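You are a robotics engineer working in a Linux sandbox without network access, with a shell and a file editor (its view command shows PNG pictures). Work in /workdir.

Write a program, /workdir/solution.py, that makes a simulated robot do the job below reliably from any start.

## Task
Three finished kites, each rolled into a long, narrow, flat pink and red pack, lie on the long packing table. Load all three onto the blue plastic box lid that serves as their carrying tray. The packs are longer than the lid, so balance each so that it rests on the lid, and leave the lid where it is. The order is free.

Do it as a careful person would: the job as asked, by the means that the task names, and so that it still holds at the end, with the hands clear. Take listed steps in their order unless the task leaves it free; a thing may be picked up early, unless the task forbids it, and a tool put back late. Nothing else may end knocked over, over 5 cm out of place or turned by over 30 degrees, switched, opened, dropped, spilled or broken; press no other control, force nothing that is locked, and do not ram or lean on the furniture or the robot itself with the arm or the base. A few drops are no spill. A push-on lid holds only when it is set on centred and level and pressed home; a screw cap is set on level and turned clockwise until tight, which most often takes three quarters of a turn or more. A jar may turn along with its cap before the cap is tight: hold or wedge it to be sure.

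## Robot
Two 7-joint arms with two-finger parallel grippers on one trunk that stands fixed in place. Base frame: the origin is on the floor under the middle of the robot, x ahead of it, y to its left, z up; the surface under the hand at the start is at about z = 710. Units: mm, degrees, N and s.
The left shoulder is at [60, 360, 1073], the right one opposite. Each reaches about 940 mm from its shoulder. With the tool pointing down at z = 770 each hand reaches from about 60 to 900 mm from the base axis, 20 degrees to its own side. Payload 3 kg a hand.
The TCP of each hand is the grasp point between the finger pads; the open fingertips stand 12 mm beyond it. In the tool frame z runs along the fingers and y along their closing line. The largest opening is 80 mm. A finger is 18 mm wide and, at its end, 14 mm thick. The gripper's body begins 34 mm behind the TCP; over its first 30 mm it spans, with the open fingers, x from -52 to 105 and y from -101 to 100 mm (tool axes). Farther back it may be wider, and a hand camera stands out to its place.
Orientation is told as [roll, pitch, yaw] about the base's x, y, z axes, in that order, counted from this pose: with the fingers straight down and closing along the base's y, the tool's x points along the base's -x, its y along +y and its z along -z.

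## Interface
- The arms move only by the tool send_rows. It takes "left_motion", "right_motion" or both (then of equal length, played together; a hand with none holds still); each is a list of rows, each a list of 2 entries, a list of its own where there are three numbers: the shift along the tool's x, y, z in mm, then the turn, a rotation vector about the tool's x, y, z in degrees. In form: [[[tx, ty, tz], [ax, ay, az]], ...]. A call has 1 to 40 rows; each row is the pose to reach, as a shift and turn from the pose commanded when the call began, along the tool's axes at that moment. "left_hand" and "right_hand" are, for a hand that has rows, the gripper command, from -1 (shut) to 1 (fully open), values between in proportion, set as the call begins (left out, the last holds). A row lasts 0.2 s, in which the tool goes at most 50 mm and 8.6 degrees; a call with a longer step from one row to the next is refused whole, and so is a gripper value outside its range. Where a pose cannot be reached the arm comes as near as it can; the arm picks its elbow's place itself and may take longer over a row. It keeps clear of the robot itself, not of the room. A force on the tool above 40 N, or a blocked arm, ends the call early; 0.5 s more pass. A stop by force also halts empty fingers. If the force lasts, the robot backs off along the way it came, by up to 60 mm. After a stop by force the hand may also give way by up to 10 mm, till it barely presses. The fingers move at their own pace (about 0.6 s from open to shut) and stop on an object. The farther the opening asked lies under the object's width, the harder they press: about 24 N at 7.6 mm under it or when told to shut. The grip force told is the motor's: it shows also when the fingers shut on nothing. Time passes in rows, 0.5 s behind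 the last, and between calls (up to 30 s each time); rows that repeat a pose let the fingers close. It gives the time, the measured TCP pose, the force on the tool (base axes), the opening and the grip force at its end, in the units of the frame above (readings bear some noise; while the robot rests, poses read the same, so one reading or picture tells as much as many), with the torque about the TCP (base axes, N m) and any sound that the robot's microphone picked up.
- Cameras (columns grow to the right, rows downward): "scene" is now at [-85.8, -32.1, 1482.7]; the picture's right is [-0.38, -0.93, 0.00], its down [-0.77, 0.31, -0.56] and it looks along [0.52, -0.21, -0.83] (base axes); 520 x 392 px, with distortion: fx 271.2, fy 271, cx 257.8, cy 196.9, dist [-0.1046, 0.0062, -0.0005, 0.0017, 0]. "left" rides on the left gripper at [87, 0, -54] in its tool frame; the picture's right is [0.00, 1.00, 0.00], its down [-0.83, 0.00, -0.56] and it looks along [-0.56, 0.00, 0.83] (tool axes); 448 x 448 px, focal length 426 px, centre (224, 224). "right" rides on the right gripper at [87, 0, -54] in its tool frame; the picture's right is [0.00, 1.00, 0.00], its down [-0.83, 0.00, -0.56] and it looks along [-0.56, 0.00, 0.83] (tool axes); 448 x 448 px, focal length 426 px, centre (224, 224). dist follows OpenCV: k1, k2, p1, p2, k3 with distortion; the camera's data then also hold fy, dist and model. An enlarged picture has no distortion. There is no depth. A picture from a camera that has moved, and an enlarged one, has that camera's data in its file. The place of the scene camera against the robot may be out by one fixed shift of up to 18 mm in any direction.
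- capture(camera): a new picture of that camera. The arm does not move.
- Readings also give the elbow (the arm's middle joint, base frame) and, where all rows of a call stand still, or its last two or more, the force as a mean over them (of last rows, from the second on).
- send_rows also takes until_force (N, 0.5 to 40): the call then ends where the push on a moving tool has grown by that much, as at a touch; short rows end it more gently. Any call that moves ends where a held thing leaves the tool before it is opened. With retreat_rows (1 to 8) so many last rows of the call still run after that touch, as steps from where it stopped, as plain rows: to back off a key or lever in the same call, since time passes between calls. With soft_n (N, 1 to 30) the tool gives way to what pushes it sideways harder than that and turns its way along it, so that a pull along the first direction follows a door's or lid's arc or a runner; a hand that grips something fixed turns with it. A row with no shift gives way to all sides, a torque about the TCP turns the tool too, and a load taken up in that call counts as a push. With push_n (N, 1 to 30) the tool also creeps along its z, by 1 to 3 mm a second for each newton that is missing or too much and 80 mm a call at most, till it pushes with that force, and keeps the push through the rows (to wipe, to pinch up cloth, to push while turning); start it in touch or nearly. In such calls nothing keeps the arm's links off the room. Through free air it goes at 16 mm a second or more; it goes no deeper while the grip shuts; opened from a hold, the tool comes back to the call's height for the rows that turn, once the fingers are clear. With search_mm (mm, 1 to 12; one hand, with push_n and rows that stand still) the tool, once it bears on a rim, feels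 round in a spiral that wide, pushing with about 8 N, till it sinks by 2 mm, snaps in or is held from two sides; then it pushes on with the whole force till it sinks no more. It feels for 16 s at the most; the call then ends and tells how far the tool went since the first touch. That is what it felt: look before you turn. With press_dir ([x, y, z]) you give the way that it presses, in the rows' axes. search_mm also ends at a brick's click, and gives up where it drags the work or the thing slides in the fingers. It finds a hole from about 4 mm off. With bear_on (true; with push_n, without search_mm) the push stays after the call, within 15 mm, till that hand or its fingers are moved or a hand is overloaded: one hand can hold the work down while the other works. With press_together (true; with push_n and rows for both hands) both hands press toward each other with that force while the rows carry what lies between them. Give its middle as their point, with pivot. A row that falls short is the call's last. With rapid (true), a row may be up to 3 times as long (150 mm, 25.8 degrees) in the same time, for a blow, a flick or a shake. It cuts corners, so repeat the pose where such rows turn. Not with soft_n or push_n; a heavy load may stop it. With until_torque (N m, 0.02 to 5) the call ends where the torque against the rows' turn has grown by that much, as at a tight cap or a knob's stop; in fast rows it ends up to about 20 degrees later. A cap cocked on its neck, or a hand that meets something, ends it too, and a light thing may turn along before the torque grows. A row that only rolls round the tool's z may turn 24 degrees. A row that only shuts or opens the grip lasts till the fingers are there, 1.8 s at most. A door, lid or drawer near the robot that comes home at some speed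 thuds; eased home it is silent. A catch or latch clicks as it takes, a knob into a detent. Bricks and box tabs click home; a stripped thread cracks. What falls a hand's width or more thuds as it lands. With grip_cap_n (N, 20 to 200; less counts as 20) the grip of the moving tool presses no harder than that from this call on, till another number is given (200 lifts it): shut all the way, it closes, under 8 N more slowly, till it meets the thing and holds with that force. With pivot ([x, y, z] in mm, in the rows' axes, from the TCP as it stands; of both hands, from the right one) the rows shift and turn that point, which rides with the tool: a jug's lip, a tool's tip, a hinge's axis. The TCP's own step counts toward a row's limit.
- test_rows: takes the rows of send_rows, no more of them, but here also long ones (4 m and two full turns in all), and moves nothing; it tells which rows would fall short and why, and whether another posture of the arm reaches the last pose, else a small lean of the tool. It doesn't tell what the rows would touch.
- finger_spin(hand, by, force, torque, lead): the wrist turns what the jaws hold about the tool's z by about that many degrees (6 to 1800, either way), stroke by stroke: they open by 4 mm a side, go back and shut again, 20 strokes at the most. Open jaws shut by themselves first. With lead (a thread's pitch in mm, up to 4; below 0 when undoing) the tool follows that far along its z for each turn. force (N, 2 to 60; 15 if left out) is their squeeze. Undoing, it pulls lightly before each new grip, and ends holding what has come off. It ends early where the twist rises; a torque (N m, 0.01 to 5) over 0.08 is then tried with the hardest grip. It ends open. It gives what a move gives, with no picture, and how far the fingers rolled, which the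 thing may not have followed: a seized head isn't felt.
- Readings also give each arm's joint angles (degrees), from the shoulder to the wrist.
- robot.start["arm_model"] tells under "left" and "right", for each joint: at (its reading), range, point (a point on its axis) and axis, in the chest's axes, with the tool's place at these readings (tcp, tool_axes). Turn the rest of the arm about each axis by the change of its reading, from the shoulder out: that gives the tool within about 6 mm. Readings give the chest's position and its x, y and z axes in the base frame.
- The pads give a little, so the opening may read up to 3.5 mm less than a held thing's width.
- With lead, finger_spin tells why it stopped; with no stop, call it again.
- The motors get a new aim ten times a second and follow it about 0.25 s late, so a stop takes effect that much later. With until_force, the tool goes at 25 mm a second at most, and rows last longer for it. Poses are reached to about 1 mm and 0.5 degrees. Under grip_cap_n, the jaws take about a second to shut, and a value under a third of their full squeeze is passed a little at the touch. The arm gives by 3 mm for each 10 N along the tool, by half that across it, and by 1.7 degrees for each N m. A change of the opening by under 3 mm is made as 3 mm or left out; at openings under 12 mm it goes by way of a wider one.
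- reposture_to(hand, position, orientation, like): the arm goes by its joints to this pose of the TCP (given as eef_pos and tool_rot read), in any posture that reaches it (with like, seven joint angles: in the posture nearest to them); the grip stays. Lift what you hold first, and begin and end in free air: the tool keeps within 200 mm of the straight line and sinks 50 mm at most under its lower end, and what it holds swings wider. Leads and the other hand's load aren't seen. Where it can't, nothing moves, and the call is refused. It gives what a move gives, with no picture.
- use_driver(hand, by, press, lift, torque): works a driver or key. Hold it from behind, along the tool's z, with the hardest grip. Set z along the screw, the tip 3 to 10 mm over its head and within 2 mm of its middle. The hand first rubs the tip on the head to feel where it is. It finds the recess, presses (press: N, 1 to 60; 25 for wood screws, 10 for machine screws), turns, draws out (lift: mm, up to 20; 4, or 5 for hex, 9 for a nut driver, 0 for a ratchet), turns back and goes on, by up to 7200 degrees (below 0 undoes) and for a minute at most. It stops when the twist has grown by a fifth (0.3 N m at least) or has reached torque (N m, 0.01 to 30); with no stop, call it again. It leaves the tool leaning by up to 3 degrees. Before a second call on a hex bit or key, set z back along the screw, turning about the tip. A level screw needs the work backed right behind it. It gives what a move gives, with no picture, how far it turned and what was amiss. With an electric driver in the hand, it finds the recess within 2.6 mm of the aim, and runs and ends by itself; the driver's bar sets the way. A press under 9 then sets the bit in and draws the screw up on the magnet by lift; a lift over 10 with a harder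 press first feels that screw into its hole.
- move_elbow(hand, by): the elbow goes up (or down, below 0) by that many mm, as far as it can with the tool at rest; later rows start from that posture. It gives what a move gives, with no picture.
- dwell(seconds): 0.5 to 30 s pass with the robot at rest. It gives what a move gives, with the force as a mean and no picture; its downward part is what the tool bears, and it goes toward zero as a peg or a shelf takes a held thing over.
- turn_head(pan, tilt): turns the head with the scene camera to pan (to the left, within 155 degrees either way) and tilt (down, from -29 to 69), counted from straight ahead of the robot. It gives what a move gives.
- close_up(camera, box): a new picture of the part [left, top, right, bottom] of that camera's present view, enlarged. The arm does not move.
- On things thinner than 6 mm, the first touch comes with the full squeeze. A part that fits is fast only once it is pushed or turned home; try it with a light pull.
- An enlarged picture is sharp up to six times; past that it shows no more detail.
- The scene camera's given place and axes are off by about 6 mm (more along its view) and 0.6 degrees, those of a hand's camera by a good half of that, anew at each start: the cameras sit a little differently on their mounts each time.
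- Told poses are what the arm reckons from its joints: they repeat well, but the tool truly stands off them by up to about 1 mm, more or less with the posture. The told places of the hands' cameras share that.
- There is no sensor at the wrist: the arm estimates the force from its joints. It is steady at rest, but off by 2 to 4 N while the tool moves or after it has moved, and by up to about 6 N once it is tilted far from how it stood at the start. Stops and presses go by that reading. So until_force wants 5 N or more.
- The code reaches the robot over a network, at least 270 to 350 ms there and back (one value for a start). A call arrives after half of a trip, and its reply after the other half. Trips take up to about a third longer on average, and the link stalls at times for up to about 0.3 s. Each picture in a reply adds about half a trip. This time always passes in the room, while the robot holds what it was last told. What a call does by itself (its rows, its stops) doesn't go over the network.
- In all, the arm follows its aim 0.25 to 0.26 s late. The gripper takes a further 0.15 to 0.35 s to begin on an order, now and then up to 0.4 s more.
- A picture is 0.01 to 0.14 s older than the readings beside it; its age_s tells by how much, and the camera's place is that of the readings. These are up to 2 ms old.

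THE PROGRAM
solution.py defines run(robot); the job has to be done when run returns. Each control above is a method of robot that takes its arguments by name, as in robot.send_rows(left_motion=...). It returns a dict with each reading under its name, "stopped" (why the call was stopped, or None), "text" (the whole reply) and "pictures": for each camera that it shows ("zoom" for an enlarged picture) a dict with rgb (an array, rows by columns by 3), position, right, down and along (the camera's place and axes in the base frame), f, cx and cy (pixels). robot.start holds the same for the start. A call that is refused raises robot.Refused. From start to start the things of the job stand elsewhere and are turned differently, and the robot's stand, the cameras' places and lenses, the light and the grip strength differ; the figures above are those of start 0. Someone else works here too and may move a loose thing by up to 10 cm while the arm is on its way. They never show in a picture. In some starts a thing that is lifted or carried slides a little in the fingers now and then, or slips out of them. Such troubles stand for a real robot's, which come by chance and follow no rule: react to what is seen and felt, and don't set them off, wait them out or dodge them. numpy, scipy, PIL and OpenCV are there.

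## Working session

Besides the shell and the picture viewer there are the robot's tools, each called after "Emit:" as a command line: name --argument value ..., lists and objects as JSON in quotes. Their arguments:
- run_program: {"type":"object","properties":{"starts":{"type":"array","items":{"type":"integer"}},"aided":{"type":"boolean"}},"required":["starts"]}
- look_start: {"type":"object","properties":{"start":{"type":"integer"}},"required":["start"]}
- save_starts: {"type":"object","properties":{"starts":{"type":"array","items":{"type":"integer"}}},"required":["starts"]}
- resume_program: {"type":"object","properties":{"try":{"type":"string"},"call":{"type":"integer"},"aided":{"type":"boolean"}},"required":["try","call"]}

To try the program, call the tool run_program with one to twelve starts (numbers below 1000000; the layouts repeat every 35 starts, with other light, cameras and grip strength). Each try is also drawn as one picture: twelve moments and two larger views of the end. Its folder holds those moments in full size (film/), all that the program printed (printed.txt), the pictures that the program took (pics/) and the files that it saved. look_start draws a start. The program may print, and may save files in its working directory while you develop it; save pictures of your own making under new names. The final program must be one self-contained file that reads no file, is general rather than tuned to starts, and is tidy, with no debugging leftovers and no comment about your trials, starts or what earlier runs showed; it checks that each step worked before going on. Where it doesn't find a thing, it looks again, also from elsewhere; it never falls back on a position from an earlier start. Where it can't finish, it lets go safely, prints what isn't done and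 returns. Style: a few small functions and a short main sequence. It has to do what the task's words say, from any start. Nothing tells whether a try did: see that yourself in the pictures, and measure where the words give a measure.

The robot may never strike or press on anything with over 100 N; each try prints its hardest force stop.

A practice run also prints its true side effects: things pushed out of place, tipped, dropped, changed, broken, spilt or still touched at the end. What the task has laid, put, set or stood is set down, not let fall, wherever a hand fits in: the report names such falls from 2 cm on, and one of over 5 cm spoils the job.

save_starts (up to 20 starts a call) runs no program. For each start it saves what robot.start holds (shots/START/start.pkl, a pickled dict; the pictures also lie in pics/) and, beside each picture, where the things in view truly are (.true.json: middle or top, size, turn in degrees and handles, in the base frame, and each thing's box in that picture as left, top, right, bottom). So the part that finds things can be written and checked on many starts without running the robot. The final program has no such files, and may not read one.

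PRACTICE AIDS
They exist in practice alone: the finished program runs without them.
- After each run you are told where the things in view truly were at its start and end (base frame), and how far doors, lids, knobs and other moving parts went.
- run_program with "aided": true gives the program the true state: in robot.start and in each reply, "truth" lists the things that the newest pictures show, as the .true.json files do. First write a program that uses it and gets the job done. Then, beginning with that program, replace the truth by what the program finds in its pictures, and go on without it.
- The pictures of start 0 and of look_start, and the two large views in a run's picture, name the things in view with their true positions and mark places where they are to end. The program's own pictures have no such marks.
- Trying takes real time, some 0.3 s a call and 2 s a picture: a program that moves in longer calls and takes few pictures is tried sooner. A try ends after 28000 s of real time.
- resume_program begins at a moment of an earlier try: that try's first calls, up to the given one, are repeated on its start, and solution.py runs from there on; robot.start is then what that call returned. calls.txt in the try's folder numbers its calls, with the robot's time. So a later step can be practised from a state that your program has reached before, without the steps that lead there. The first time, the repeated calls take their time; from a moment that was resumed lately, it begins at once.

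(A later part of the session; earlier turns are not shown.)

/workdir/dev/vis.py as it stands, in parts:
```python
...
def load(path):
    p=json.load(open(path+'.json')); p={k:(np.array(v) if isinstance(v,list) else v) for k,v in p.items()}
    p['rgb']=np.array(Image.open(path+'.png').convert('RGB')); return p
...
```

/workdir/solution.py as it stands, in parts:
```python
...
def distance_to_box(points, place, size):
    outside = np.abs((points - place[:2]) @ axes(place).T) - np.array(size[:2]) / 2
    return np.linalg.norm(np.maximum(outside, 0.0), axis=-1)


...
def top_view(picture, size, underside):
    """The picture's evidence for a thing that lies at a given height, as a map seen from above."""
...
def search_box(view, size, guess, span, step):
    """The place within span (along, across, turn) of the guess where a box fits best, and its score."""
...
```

Emit:
run_program --starts '[23,24,25,26,28,29]' --aided true

```text
start 23: the program ran to its end; ended at 196 s after 77 calls; force stops 0; side effects: none; picture: runs/011_start23/film.png
truly, at the start (base frame, mm): packed kite middle [582.0, -70.0, 714.0], turned 78.0 degrees; box lid middle [529.0, -383.0, 722.0], turned -15.0 degrees; packed kite middle [650.0, 120.0, 714.0], turned 90.0 degrees; packed kite middle [653.0, 221.0, 714.0], turned 90.0 degrees; wide taped tail middle [449.0, 305.0, 710.0], its own corners [[587.0, 262.0, 710.0], [593.0, 307.0, 710.0], [311.0, 348.0, 710.0], [305.0, 302.0, 710.0]], 100% lying open; pack of seal bags middle [646.0, 416.0, 716.0], turned 133.0 degrees; curled ribbon middle [630.0, 443.0, 723.0], its own corners [[651.0, 396.0, 722.0], [661.0, 457.0, 726.0], [587.0, 486.0, 721.0], [626.0, 401.0, 724.0]], 100% lying open; wide pack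 of sealing strips middle [867.0, 312.0, 713.0], its own corners [[1001.0, 292.0, 711.0], [999.0, 338.0, 711.0], [734.0, 332.0, 711.0], [736.0, 286.0, 711.0]], 100% lying open; taped tail middle [425.0, 363.0, 710.0], its own corners [[545.0, 440.0, 710.0], [533.0, 457.0, 710.0], [304.0, 286.0, 710.0], [317.0, 269.0, 710.0]], 100% lying open; curled ribbon middle [604.0, 471.0, 719.0], its own corners [[573.0, 375.0, 710.0], [672.0, 550.0, 713.0], [585.0, 476.0, 722.0], [552.0, 379.0, 710.0]], 100% lying open; wide rainbow ribbon middle [782.0, 424.0, 713.0], its own corners [[820.0, 269.0, 712.0], [781.0, 585.0, 710.0], [748.0, 582.0, 710.0], [783.0, 282.0, 716.0]], 100% lying open; curled ribbon middle [529.0, 448.0, 710.0], its own corners [[473.0, 361.0, 710.0], [598.0, 529.0, 710.0], [495.0, 437.0, 710.0], [454.0, 371.0, 710.0]], 100% lying open; curled ribbon middle [493.0, 440.0, 715.0], its own corners [[587.0, 452.0, 732.0], [559.0, 484.0, 716.0], [387.0, 416.0, 713.0], [391.0, 395.0, 710.0]], 100% lying open; taped tail middle [423.0, 387.0, 710.0], its own corners [[509.0, 273.0, 710.0], [354.0, 513.0, 710.0], [337.0, 502.0, 710.0], [491.0, 261.0, 710.0]], 100% lying open; curled ribbon middle [469.0, 448.0, 714.0], its own corners [[506.0, 375.0, 712.0], [483.0, 514.0, 724.0], [454.0, 526.0, 711.0], [442.0, 407.0, 711.0]], 100% lying open; curled ribbon middle [480.0, 460.0, 710.0], its own corners [[485.0, 435.0, 710.0], [573.0, 532.0, 710.0], [369.0, 444.0, 710.0], [367.0, 423.0, 710.0]], 100% lying open
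truly, at the end (base frame, mm): packed kite middle [536.0, -474.0, 737.0], turned 76.0 degrees; box lid middle [529.0, -383.0, 722.0], turned -15.0 degrees; packed kite middle [552.0, -393.0, 737.0], turned 75.0 degrees; packed kite middle [581.0, -316.0, 737.0], turned 78.0 degrees
truly, parts that move: tape reel turns from 0 (shut) to 360 (open) degrees: 0 at the start, 0 to 0 on the way, 0 at the end
Done: all three packs lie balanced on the lid.

start 24: the program ran to its end; ended at 171 s after 67 calls; force stops 0; side effects: none; picture: runs/011_start24/film.png
truly, at the start (base frame, mm): packed kite middle [600.0, 20.0, 714.0], turned 90.0 degrees; box lid middle [534.0, -252.0, 722.0], turned -145.0 degrees; packed kite middle [600.0, 120.0, 714.0], turned 90.0 degrees; packed kite middle [603.0, 221.0, 714.0], turned 90.0 degrees; wide taped tail middle [399.0, 305.0, 710.0], its own corners [[537.0, 262.0, 710.0], [543.0, 308.0, 710.0], [261.0, 348.0, 710.0], [255.0, 302.0, 710.0]], 100% lying open; taped tail middle [375.0, 363.0, 710.0], its own corners [[495.0, 440.0, 710.0], [483.0, 457.0, 710.0], [254.0, 286.0, 710.0], [267.0, 269.0, 710.0]], 100% lying open; taped tail middle [372.0, 387.0, 710.0], its own corners [[459.0, 273.0, 710.0], [304.0, 513.0, 710.0], [286.0, 502.0, 710.0], [441.0, 262.0, 710.0]], 100% lying open; curled ribbon middle [443.0, 440.0, 715.0], its own corners [[537.0, 452.0, 732.0], [509.0, 484.0, 716.0], [337.0, 416.0, 713.0], [341.0, 395.0, 710.0]], 100% lying open; pack of seal bags middle [595.0, 416.0, 716.0], turned 133.0 degrees; curled ribbon middle [479.0, 448.0, 710.0], its own corners [[423.0, 361.0, 710.0], [548.0, 529.0, 710.0], [445.0, 437.0, 710.0], [404.0, 371.0, 710.0]], 100% lying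 open; curled ribbon middle [418.0, 448.0, 714.0], its own corners [[456.0, 375.0, 712.0], [433.0, 514.0, 724.0], [404.0, 526.0, 711.0], [392.0, 407.0, 711.0]], 100% lying open; curled ribbon middle [579.0, 443.0, 723.0], its own corners [[601.0, 397.0, 722.0], [610.0, 457.0, 726.0], [537.0, 486.0, 721.0], [576.0, 401.0, 724.0]], 100% lying open; curled ribbon middle [430.0, 460.0, 710.0], its own corners [[435.0, 435.0, 710.0], [522.0, 532.0, 710.0], [319.0, 444.0, 710.0], [316.0, 423.0, 710.0]], 100% lying open; curled ribbon middle [554.0, 471.0, 719.0], its own corners [[522.0, 375.0, 710.0], [622.0, 550.0, 713.0], [535.0, 476.0, 722.0], [502.0, 379.0, 710.0]], 100% lying open; curled ribbon middle [416.0, 479.0, 710.0], its own corners [[380.0, 379.0, 711.0], [489.0, 559.0, 710.0], [398.0, 483.0, 710.0], [360.0, 385.0, 711.0]], 100% lying open; curled ribbon middle [409.0, 495.0, 711.0], its own corners [[386.0, 388.0, 710.0], [487.0, 586.0, 711.0], [377.0, 485.0, 710.0], [366.0, 383.0, 713.0]], 100% lying open
truly, at the end (base frame, mm): packed kite middle [586.0, -314.0, 737.0], turned 124.0 degrees; box lid middle [534.0, -252.0, 722.0], turned -145.0 degrees; packed kite middle [518.0, -258.0, 737.0], turned 122.0 degrees; packed kite middle [494.0, -174.0, 737.0], turned 124.0 degrees
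truly, parts that move: tape reel turns from 0 (shut) to 360 (open) degrees: 0 at the start, 0 to 0 on the way, 0 at the end
Done: all three packs lie balanced on the lid.

start 25: the program ran to its end; ended at 179 s after 68 calls; force stops 0; side effects: none; picture: runs/011_start25/film.png
truly, at the start (base frame, mm): packed kite middle [597.0, 53.0, 714.0], turned 92.0 degrees; box lid middle [600.0, -272.0, 722.0], turned -102.0 degrees; packed kite middle [650.0, 170.0, 714.0], turned 90.0 degrees; packed kite middle [684.0, 270.0, 714.0], turned -91.0 degrees; wide taped tail middle [449.0, 355.0, 710.0], its own corners [[587.0, 312.0, 710.0], [593.0, 358.0, 710.0], [311.0, 398.0, 710.0], [305.0, 352.0, 710.0]], 100% lying open; taped tail middle [425.0, 413.0, 710.0], its own corners [[545.0, 490.0, 710.0], [532.0, 507.0, 710.0], [304.0, 336.0, 710.0], [317.0, 319.0, 710.0]], 100% lying open; taped tail middle [422.0, 438.0, 710.0], its own corners [[509.0, 323.0, 710.0], [354.0, 563.0, 710.0], [336.0, 552.0, 710.0], [491.0, 312.0, 710.0]], 100% lying open; curled ribbon middle [493.0, 490.0, 715.0], its own corners [[587.0, 502.0, 732.0], [559.0, 534.0, 716.0], [387.0, 466.0, 713.0], [391.0, 445.0, 710.0]], 100% lying open; curled ribbon middle [468.0, 498.0, 714.0], its own corners [[506.0, 425.0, 712.0], [483.0, 564.0, 724.0], [454.0, 576.0, 711.0], [442.0, 457.0, 711.0]], 100% lying open; curled ribbon middle [529.0, 498.0, 710.0], its own corners [[473.0, 411.0, 710.0], [598.0, 579.0, 710.0], [495.0, 487.0, 710.0], [454.0, 421.0, 710.0]], 100% lying open; curled ribbon middle [479.0, 510.0, 710.0], its own corners [[485.0, 485.0, 710.0], [572.0, 582.0, 710.0], [369.0, 494.0, 710.0], [366.0, 473.0, 710.0]], 100% lying open; pack of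 seal bags middle [645.0, 466.0, 716.0], turned 133.0 degrees; curled ribbon middle [466.0, 529.0, 710.0], its own corners [[430.0, 429.0, 711.0], [538.0, 609.0, 710.0], [448.0, 533.0, 710.0], [410.0, 435.0, 711.0]], 100% lying open; curled ribbon middle [629.0, 493.0, 723.0], its own corners [[651.0, 447.0, 722.0], [660.0, 507.0, 726.0], [587.0, 536.0, 721.0], [626.0, 451.0, 724.0]], 100% lying open; curled ribbon middle [459.0, 545.0, 711.0], its own corners [[436.0, 438.0, 710.0], [537.0, 636.0, 711.0], [427.0, 535.0, 710.0], [416.0, 433.0, 713.0]], 100% lying open; curled ribbon middle [604.0, 521.0, 719.0], its own corners [[572.0, 425.0, 710.0], [672.0, 600.0, 713.0], [585.0, 526.0, 722.0], [552.0, 429.0, 710.0]], 100% lying open
truly, at the end (base frame, mm): packed kite middle [659.0, -312.0, 737.0], turned 167.0 degrees; box lid middle [600.0, -272.0, 722.0], turned -102.0 degrees; packed kite middle [603.0, -269.0, 737.0], turned 168.0 degrees; packed kite middle [525.0, -254.0, 737.0], turned -11.0 degrees
truly, parts that move: tape reel turns from 0 (shut) to 360 (open) degrees: 0 at the start, 0 to 0 on the way, 0 at the end
Done: all three packs lie balanced on the lid.

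start 26: the program ran to its end; ended at 218 s after 82 calls; force stops 0; side effects: none; picture: runs/011_start26/film.png
truly, at the start (base frame, mm): packed kite middle [650.0, 70.0, 714.0], turned 90.0 degrees; box lid middle [728.0, -380.0, 722.0], turned 14.0 degrees; packed kite middle [608.0, 176.0, 714.0], turned -91.0 degrees; packed kite middle [653.0, 271.0, 714.0], turned 90.0 degrees; wide taped tail middle [449.0, 355.0, 710.0], its own corners [[587.0, 312.0, 710.0], [593.0, 358.0, 710.0], [311.0, 398.0, 710.0], [305.0, 352.0, 710.0]], 100% lying open; pack of seal bags middle [645.0, 466.0, 716.0], turned 133.0 degrees; curled ribbon middle [629.0, 493.0, 723.0], its own corners [[651.0, 447.0, 722.0], [660.0, 507.0, 726.0], [587.0, 536.0, 721.0], [626.0, 451.0, 724.0]], 100% lying open; wide pack of sealing strips middle [867.0, 362.0, 713.0], its own corners [[1000.0, 343.0, 711.0], [999.0, 389.0, 711.0], [734.0, 382.0, 711.0], [736.0, 336.0, 711.0]], 100% lying open; taped tail middle [425.0, 413.0, 710.0], its own corners [[545.0, 490.0, 710.0], [532.0, 507.0, 710.0], [304.0, 336.0, 710.0], [317.0, 319.0, 710.0]], 100% lying open; wide rainbow ribbon middle [782.0, 474.0, 713.0], its own corners [[820.0, 319.0, 712.0], [781.0, 636.0, 710.0], [748.0, 633.0, 710.0], [783.0, 333.0, 716.0]], 100% lying open; curled ribbon middle [604.0, 521.0, 719.0], its own corners [[572.0, 425.0, 710.0], [672.0, 600.0, 713.0], [585.0, 526.0, 722.0], [552.0, 429.0, 710.0]], 100% lying open; curled ribbon middle [529.0, 498.0, 710.0], its own corners [[473.0, 411.0, 710.0], [598.0, 579.0, 710.0], [495.0, 487.0, 710.0], [454.0, 421.0, 710.0]], 100% lying open; curled ribbon middle [493.0, 490.0, 715.0], its own corners [[587.0, 502.0, 732.0], [559.0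, 534.0, 716.0], [387.0, 466.0, 713.0], [391.0, 445.0, 710.0]], 100% lying open; taped tail middle [422.0, 438.0, 710.0], its own corners [[509.0, 323.0, 710.0], [354.0, 563.0, 710.0], [336.0, 552.0, 710.0], [491.0, 312.0, 710.0]], 100% lying open; curled ribbon middle [468.0, 498.0, 714.0], its own corners [[506.0, 425.0, 712.0], [483.0, 564.0, 724.0], [454.0, 576.0, 711.0], [442.0, 457.0, 711.0]], 100% lying open; curled ribbon middle [479.0, 510.0, 710.0], its own corners [[485.0, 485.0, 710.0], [572.0, 582.0, 710.0], [369.0, 494.0, 710.0], [366.0, 473.0, 710.0]], 100% lying open
truly, at the end (base frame, mm): packed kite middle [779.0, -448.0, 737.0], turned 103.0 degrees; box lid middle [728.0, -380.0, 722.0], turned 14.0 degrees; packed kite middle [715.0, -384.0, 737.0], turned -77.0 degrees; packed kite middle [698.0, -304.0, 737.0], turned 103.0 degrees
truly, parts that move: tape reel turns from 0 (shut) to 360 (open) degrees: 0 at the start, 0 to 0 on the way, 0 at the end
Done: all three packs lie balanced on the lid.

start 28: the program ran to its end; ended at 232 s after 94 calls; force stops 0; side effects: none; picture: runs/011_start28/film.png
truly, at the start (base frame, mm): packed kite middle [600.0, -46.0, 714.0], turned -97.0 degrees; box lid middle [681.0, -400.0, 722.0], turned -158.0 degrees; packed kite middle [650.0, 120.0, 714.0], turned 90.0 degrees; packed kite middle [653.0, 221.0, 714.0], turned 90.0 degrees; wide taped tail middle [449.0, 305.0, 710.0], its own corners [[587.0, 262.0, 710.0], [593.0, 308.0, 710.0], [311.0, 348.0, 710.0], [305.0, 302.0, 710.0]], 100% lying open; pack of seal bags middle [645.0, 416.0, 716.0], turned 133.0 degrees; curled ribbon middle [629.0, 443.0, 723.0], its own corners [[651.0, 397.0,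 722.0], [660.0, 457.0, 726.0], [587.0, 486.0, 721.0], [626.0, 401.0, 724.0]], 100% lying open; taped tail middle [425.0, 363.0, 710.0], its own corners [[545.0, 440.0, 710.0], [533.0, 457.0, 710.0], [304.0, 286.0, 710.0], [317.0, 269.0, 710.0]], 100% lying open; taped tail middle [422.0, 388.0, 710.0], its own corners [[509.0, 273.0, 710.0], [354.0, 513.0, 710.0], [336.0, 502.0, 710.0], [491.0, 262.0, 710.0]], 100% lying open; curled ribbon middle [529.0, 448.0, 710.0], its own corners [[473.0, 361.0, 710.0], [598.0, 529.0, 710.0], [495.0, 437.0, 710.0], [454.0, 371.0, 710.0]], 100% lying open; curled ribbon middle [493.0, 440.0, 715.0], its own corners [[587.0, 452.0, 732.0], [559.0, 484.0, 716.0], [387.0, 416.0, 713.0], [391.0, 395.0, 710.0]], 100% lying open; wide pack of sealing strips middle [867.0, 312.0, 713.0], its own corners [[1000.0, 293.0, 711.0], [999.0, 339.0, 711.0], [734.0, 332.0, 711.0], [736.0, 286.0, 711.0]], 100% lying open; curled ribbon middle [604.0, 471.0, 719.0], its own corners [[572.0, 375.0, 710.0], [672.0, 550.0, 713.0], [585.0, 476.0, 722.0], [552.0, 379.0, 710.0]], 100% lying open; wide rainbow ribbon middle [782.0, 424.0, 713.0], its own corners [[820.0, 269.0, 712.0], [781.0, 586.0, 710.0], [748.0, 583.0, 710.0], [783.0, 283.0, 716.0]], 100% lying open; curled ribbon middle [468.0, 448.0, 714.0], its own corners [[506.0, 375.0, 712.0], [483.0, 514.0, 724.0], [454.0, 526.0, 711.0], [442.0, 407.0, 711.0]], 100% lying open; curled ribbon middle [480.0, 460.0, 710.0], its own corners [[485.0, 435.0, 710.0], [572.0, 532.0, 710.0], [369.0, 444.0, 710.0], [366.0, 423.0, 710.0]], 100% lying open
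truly, at the end (base frame, mm): packed kite middle [719.0, -466.0, 737.0], turned -67.0 degrees; box lid middle [681.0, -400.0, 722.0], turned -159.0 degrees; packed kite middle [688.0, -392.0, 737.0], turned 112.0 degrees; packed kite middle [655.0, -316.0, 737.0], turned 111.0 degrees
Done: all three packs lie balanced on the lid.

start 29: the program ran to its end; ended at 190 s after 72 calls; force stops 0; side effects: none; picture: runs/011_start29/film.png
truly, at the start (base frame, mm): packed kite middle [700.0, 20.0, 714.0], turned 90.0 degrees; box lid middle [584.0, -284.0, 722.0], turned 149.0 degrees; packed kite middle [764.0, 105.0, 714.0], turned -86.0 degrees; packed kite middle [703.0, 221.0, 714.0], turned 90.0 degrees; wide taped tail middle [499.0, 305.0, 710.0], its own corners [[637.0, 262.0, 710.0], [643.0, 308.0, 710.0], [361.0, 348.0, 710.0], [355.0, 302.0, 710.0]], 100% lying open; taped tail middle [475.0, 363.0, 710.0], its own corners [[595.0, 440.0, 710.0], [583.0, 457.0, 710.0], [354.0, 286.0, 710.0], [367.0, 269.0, 710.0]], 100% lying open; taped tail middle [472.0, 388.0, 710.0], its own corners [[559.0, 273.0, 710.0], [404.0, 513.0, 710.0], [386.0, 502.0, 710.0], [541.0, 262.0, 710.0]], 100% lying open; curled ribbon middle [543.0, 440.0, 715.0], its own corners [[637.0, 452.0, 732.0], [609.0, 484.0, 716.0], [437.0, 416.0, 713.0], [441.0, 395.0, 710.0]], 100% lying open; curled ribbon middle [518.0, 448.0, 714.0], its own corners [[556.0, 375.0, 712.0], [533.0, 514.0, 724.0], [504.0, 526.0, 711.0], [492.0, 407.0, 711.0]], 100% lying open; curled ribbon middle [530.0, 460.0, 710.0], its own corners [[535.0, 435.0, 710.0], [622.0, 532.0, 710.0], [419.0, 444.0, 710.0], [416.0, 423.0, 710.0]], 100% lying open; curled ribbon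 middle [579.0, 448.0, 710.0], its own corners [[523.0, 361.0, 710.0], [648.0, 529.0, 710.0], [545.0, 437.0, 710.0], [504.0, 371.0, 710.0]], 100% lying open; curled ribbon middle [516.0, 479.0, 710.0], its own corners [[480.0, 379.0, 711.0], [589.0, 559.0, 710.0], [498.0, 483.0, 710.0], [460.0, 385.0, 711.0]], 100% lying open; curled ribbon middle [509.0, 495.0, 711.0], its own corners [[486.0, 388.0, 710.0], [587.0, 586.0, 711.0], [477.0, 485.0, 710.0], [466.0, 383.0, 713.0]], 100% lying open; curled ribbon middle [510.0, 496.0, 711.0], its own corners [[592.0, 406.0, 710.0], [512.0, 531.0, 711.0], [416.0, 569.0, 710.0], [553.0, 421.0, 711.0]], 100% lying open; pack of seal bags middle [695.0, 416.0, 716.0], turned 133.0 degrees; curled ribbon middle [679.0, 443.0, 723.0], its own corners [[701.0, 397.0, 722.0], [710.0, 457.0, 726.0], [637.0, 486.0, 721.0], [676.0, 401.0, 724.0]], 100% lying open
truly, at the end (base frame, mm): packed kite middle [543.0, -364.0, 737.0], turned 59.0 degrees; box lid middle [584.0, -284.0, 722.0], turned 149.0 degrees; packed kite middle [590.0, -296.0, 737.0], turned -120.0 degrees; packed kite middle [631.0, -223.0, 737.0], turned 59.0 degrees
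truly, parts that move: tape reel turns from 0 (shut) to 360 (open) degrees: 0 at the start, 0 to 0 on the way, 0 at the end
Done: all three packs lie balanced on the lid.
```

```bash
cd /workdir && python3 dev/rep.py 011
```

```text
===== 011_start23 Done: all three packs lie balanced on the lid.

  r0 [585.8 -72.4 -11.9]>[539.9 -474.9 -14.1] T722.3 T747.2 #0 FAKEPACK [49.8 3.7 -1.7] 
  r-60 [702.8 120.7 -1.5]>[559.8 -395.3 -14.1] #0 PACKMOVED #0 FAKEPACK [-79.1 -9.1 1.0] 
  r0 [573.9 107.9 1.2]>[559.8 -395.3 -14.1] T722.4 T747.0 #0 FAKEPACK [-20.7 -86.2 7.3] 
  r0 [642.3 -415.7 -13.6]>[559.8 -395.3 -14.1] T745.7 
  r-100 [655.0 216.0 0.0]>[579.8 -315.8 -14.1] T722.8 <pitch 818-830> T748.0 
  end    TRUE p[536.0 -474.0 737.0 -14.0]733-741 b[529.0 -383.0 722.0 -15.0]710-733 p[552.0 -393.0 737.0 -15.0]733-741 p[581.0 -316.0 737.0 -12.0]733-741
===== 011_start24 Done: all three packs lie balanced on the lid.

  r-20 [606.0 25.0 0.0]>[589.2 -309.9 34.5] T722.6 T747.1 #0 FAKEPACK [36.7 -4.7 2.4] 
  r0 [629.7 121.3 2.4]>[542.8 -242.3 34.5] T722.7 T747.5 #0 FAKEPACK [-15.6 -94.3 2.9] 
  r0 [589.4 131.7 2.9]>[496.4 -174.7 34.5] #0 PACKMOVED #0 FAKEPACK [-27.4 53.9 -0.9] 
  l0 [582.6 279.9 -0.9]>[496.4 -174.7 34.5] #0 PACKMOVED 
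  l0 [604.0 226.0 0.0]>[496.4 -174.7 34.5] T722.6 T747.3 
  end    TRUE p[586.0 -314.0 737.0 34.0]733-741 b[534.0 -252.0 722.0 35.0]710-733 p[518.0 -258.0 737.0 32.0]733-741 p[494.0 -174.0 737.0 34.0]733-741
===== 011_start25 Done: all three packs lie balanced on the lid.
#0 FAKEPACK [-60.1 36.9 -6.2] 
  r0 [533.6 89.1 -3.6]>[684.5 -288.2 78.9] #0 PACKMOVED #0 FAKEPACK [-32.0 1.9 7.6] 
  r0 [561.6 54.0 10.3]>[684.5 -288.2 78.9] #0 PACKMOVED #0 FAKELID [-29.6 -23.2 -1.2] 
  r0 [593.7 52.1 2.6]>[654.1 -315.2 76.1] T722.0 T746.5 
  r-50 [648.8 169.5 0.5]>[604.2 -271.4 78.9] T722.0 T753.6 T753.3 
  l20 [682.0 269.0 -0.2]>[523.7 -255.7 78.9] T722.0 <pitch 781-793> T746.7 
  end    TRUE p[659.0 -312.0 737.0 77.0]733-741 b[600.0 -272.0 722.0 78.0]710-733 p[603.0 -269.0 737.0 78.0]733-741 p[525.0 -254.0 737.0 79.0]733-741
===== 011_start26 Done: all three packs lie balanced on the lid.
#0 FAKELID [37.7 14.1 0.1] 
  r0 [655.4 69.5 -0.5]>[782.2 -447.7 12.4] T722.6 T747.1 #0 FAKEPACK [-39.0 -25.8 7.1] 
  r0 [578.5 149.5 4.6]>[725.9 -381.9 12.3] #0 PACKMOVED #0 FAKEPACK [90.2 -5.3 -3.5] 
  l0 [708.7 170.0 -5.9]>[640.0 120.0 0.0] #0 PACKMOVED 
  r-20 [617.5 175.3 -2.4]>[725.9 -381.9 12.3] T722.4 T747.2 
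  l0 [660.9 270.4 -0.8]>[560.0 200.0 0.0] T722.3 T723.6 
  r0 [564.0 201.0 -0.4]>[708.4 -301.8 12.3] T722.6 T746.7 
  end    TRUE p[779.0 -448.0 737.0 13.0]733-741 b[728.0 -380.0 722.0 14.0]710-733 p[715.0 -384.0 737.0 13.0]733-741 p[698.0 -304.0 737.0 13.0]733-741
===== 011_start28 Done: all three packs lie balanced on the lid.
#0 FAKELID [-47.1 -83.4 5.4] 
  r0 [596.8 -35.3 -7.6]>[682.9 -545.7 32.2] T722.8 #0 LIDMOVED [685.3 -390.5 22.2] <pitch 773-785> T747.5 
  r-10 [650.0 131.0 -0.2]>[687.6 -391.7 21.6] T722.5 <pitch 776-789> T747.2 #0 FAKEPACK [-37.5 57.3 -5.3] 
  l0 [615.5 288.3 -5.5]>[560.0 200.0 0.0] #0 PACKMOVED 
  l0 [653.0 231.0 -0.2]>[600.0 160.0 0.0] T722.3 T723.2 #0 FAKEPACK [-69.3 0.5 0.3] 
  r0 [529.7 169.5 0.0]>[657.5 -315.5 21.6] T723.0 T747.1 
  r0 [722.3 -283.9 21.0]>[657.5 -315.5 21.6] T748.0 
  end    TRUE p[719.0 -466.0 737.0 23.0]733-741 b[681.0 -400.0 722.0 21.0]710-733 p[688.0 -392.0 737.0 22.0]733-741 p[655.0 -316.0 737.0 21.0]733-741
===== 011_start29 Done: all three packs lie balanced on the lid.

  r0 [699.0 20.0 -0.2]>[541.2 -363.9 -31.0] T722.3 T746.2 #0 FAKEPACK [75.1 59.9 -1.2] 
  l-90 [833.1 163.8 2.6]>[583.4 -293.6 -31.0] #0 PACKMOVED #0 FAKEPACK [-51.3 26.1 5.2] 
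  r-60 [707.7 130.1 8.9]>[583.4 -293.6 -31.0] #0 PACKMOVED #0 FAKEPACK [84.8 -17.7 5.5] 
  l-90 [843.7 87.3 9.2]>[583.4 -293.6 -31.0] #0 PACKMOVED 
  l-90 [759.0 104.0 3.7]>[583.4 -293.6 -31.0] T722.2 T747.1 
  l-60 [699.0 223.0 -0.4]>[625.6 -223.3 -31.0] T723.1 T747.9 
  end    TRUE p[543.0 -364.0 737.0 -31.0]733-741 b[584.0 -284.0 722.0 -31.0]710-733 p[590.0 -296.0 737.0 -30.0]733-741 p[631.0 -223.0 737.0 -31.0]733-741
```

```bash
cd /workdir && cat > dev/t5.py <<'E'
import sys,glob,json; sys.path.insert(0,'/workdir'); sys.path.insert(0,'/workdir/dev')
import solution as S, vis, numpy as np
from multiprocessing import Pool
def f(d):
    p=vis.load(sorted(glob.glob(d+'/pics/*_scene.png'))[-1][:-4])
    v=S.top_view(p,S.LID,710.)
    a,s=S.search_box(v,S.LID,S.WORK_AREA,S.WORK_SPAN,4.0)
    v[S.distance_to_box(S.MAP_POINTS,a,(720,320))<30]=-1
    b,s2=S.search_box(v,S.LID,S.WORK_AREA,S.WORK_SPAN,4.0)
    v=S.top_view(p,S.PACK,710.); sc=[]
    for i in range(4):
        c,s3=S.search_box(v,S.PACK,S.WORK_AREA,S.WORK_SPAN,4.0); c,s3=S.search_box(v,S.PACK,c,(10,10,2),1.0); sc.append(round(float(s3),2)); v[S.distance_to_box(S.MAP_POINTS,c,S.PACK)<4]=0
    return d.split('/')[-1],a.round(),round(float(s),2),b.round(),round(float(s2),2),sc
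if __name__=='__main__':
    ds=[d for a in sys.argv[1:] for d in sorted(glob.glob(f'runs/{a}*'))]
    for r in Pool(4).map(f,ds): print(*r)
E
python3 dev/t5.py 008 009 010 011
```

```text
008_start0 [ 493. -438.   78.] 0.31 [  65. -565.  -12.] 0.05 [0.84, 0.74, 0.7, 0.43]
008_start2 [ 839. -285.   32.] 0.33 [ 155. -601.  -17.] 0.04 [0.87, 0.85, 0.74, 0.38]
008_start3 [ 878. -212.   -5.] 0.37 [ 128. -610.  -17.] 0.04 [0.98, 0.88, 0.85, 0.45]
008_start5 [ 630. -257.   44.] 0.26 [ 38. 297. -87.] 0.02 [0.9, 0.88, 0.78, 0.31]
008_start7 [ 725. -454.  -27.] 0.41 [ 119. -583.  -20.] 0.04 [1.05, 0.94, 0.92, 0.45]
009_start10 [ 574. -221.   80.] 0.32 [ 64. -62.   0.] 0.05 [0.88, 0.79, 0.74, 0.27]
009_start11 [ 595. -452.  -48.] 0.35 [ 128. -610.  -17.] 0.04 [0.94, 0.85, 0.78, 0.49]
009_start12 [ 544. -259.   -7.] 0.39 [ 221. -634.   73.] 0.03 [0.99, 0.91, 0.85, 0.43]
009_start14 [ 701. -260.   -5.] 0.42 [112. -54.   0.] 0.05 [1.01, 0.9, 0.86, 0.26]
009_start15 [ 832. -206.    0.] 0.37 [ 105. -603.  -17.] 0.04 [0.99, 0.88, 0.86, 0.43]
009_start16 [ 640. -311.   56.] 0.29 [ 125. -660.  -10.] 0.03 [0.88, 0.82, 0.76, 0.48]
009_start8 [ 580. -434.  -20.] 0.35 [ -24. -352.  -15.] 0.03 [0.99, 0.85, 0.84, 0.43]
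009_start9 [ 521. -254.   46.] 0.34 [-25. 312.  10.] 0.02 [0.86, 0.87, 0.8, 0.25]
010_start17 [ 697. -294.  -88.] 0.31 [1545. -272.   36.] 0.01 [0.85, 0.8, 0.73, 0.42]
010_start18 [ 563. -301.  -15.] 0.34 [ 181. -636.   75.] 0.03 [1.0, 0.94, 0.88, 0.34]
010_start19 [ 847. -432.   73.] 0.58 [ 142. -598.  -19.] 0.04 [1.05, 0.93, 0.85, 0.32]
010_start20 [ 813. -362.   20.] 0.32 [ 147. -603.  -17.] 0.04 [0.88, 0.84, 0.74, 0.38]
010_start21 [ 815. -231.  -19.] 0.42 [ 135. -612.  -17.] 0.04 [1.05, 0.93, 0.9, 0.43]
010_start22 [ 765. -508.   20.] 0.36 [  84. -118.    0.] 0.05 [0.87, 0.81, 0.75, 0.37]
011_start23 [ 524. -384.  -14.] 0.41 [ 118. -632.  -14.] 0.05 [0.97, 0.9, 0.88, 0.45]
011_start24 [ 549. -243.   34.] 0.39 [ 25. 237.   5.] 0.03 [0.92, 0.88, 0.77, 0.33]
011_start25 [ 618. -252.   78.] 0.27 [ 199. -609.   78.] 0.02 [0.82, 0.79, 0.78, 0.44]
011_start26 [ 725. -382.   12.] 0.39 [ 129. -598.  -19.] 0.04 [0.99, 0.92, 0.84, 0.28]
011_start28 [ 682. -423.   22.] 0.29 [ 156. -660.   87.] 0.02 [0.93, 0.85, 0.85, 0.46]
011_start29 [ 590. -282.  -31.] 0.44 [ 151. -617.  -17.] 0.04 [0.92, 0.84, 0.85, 0.39]
```

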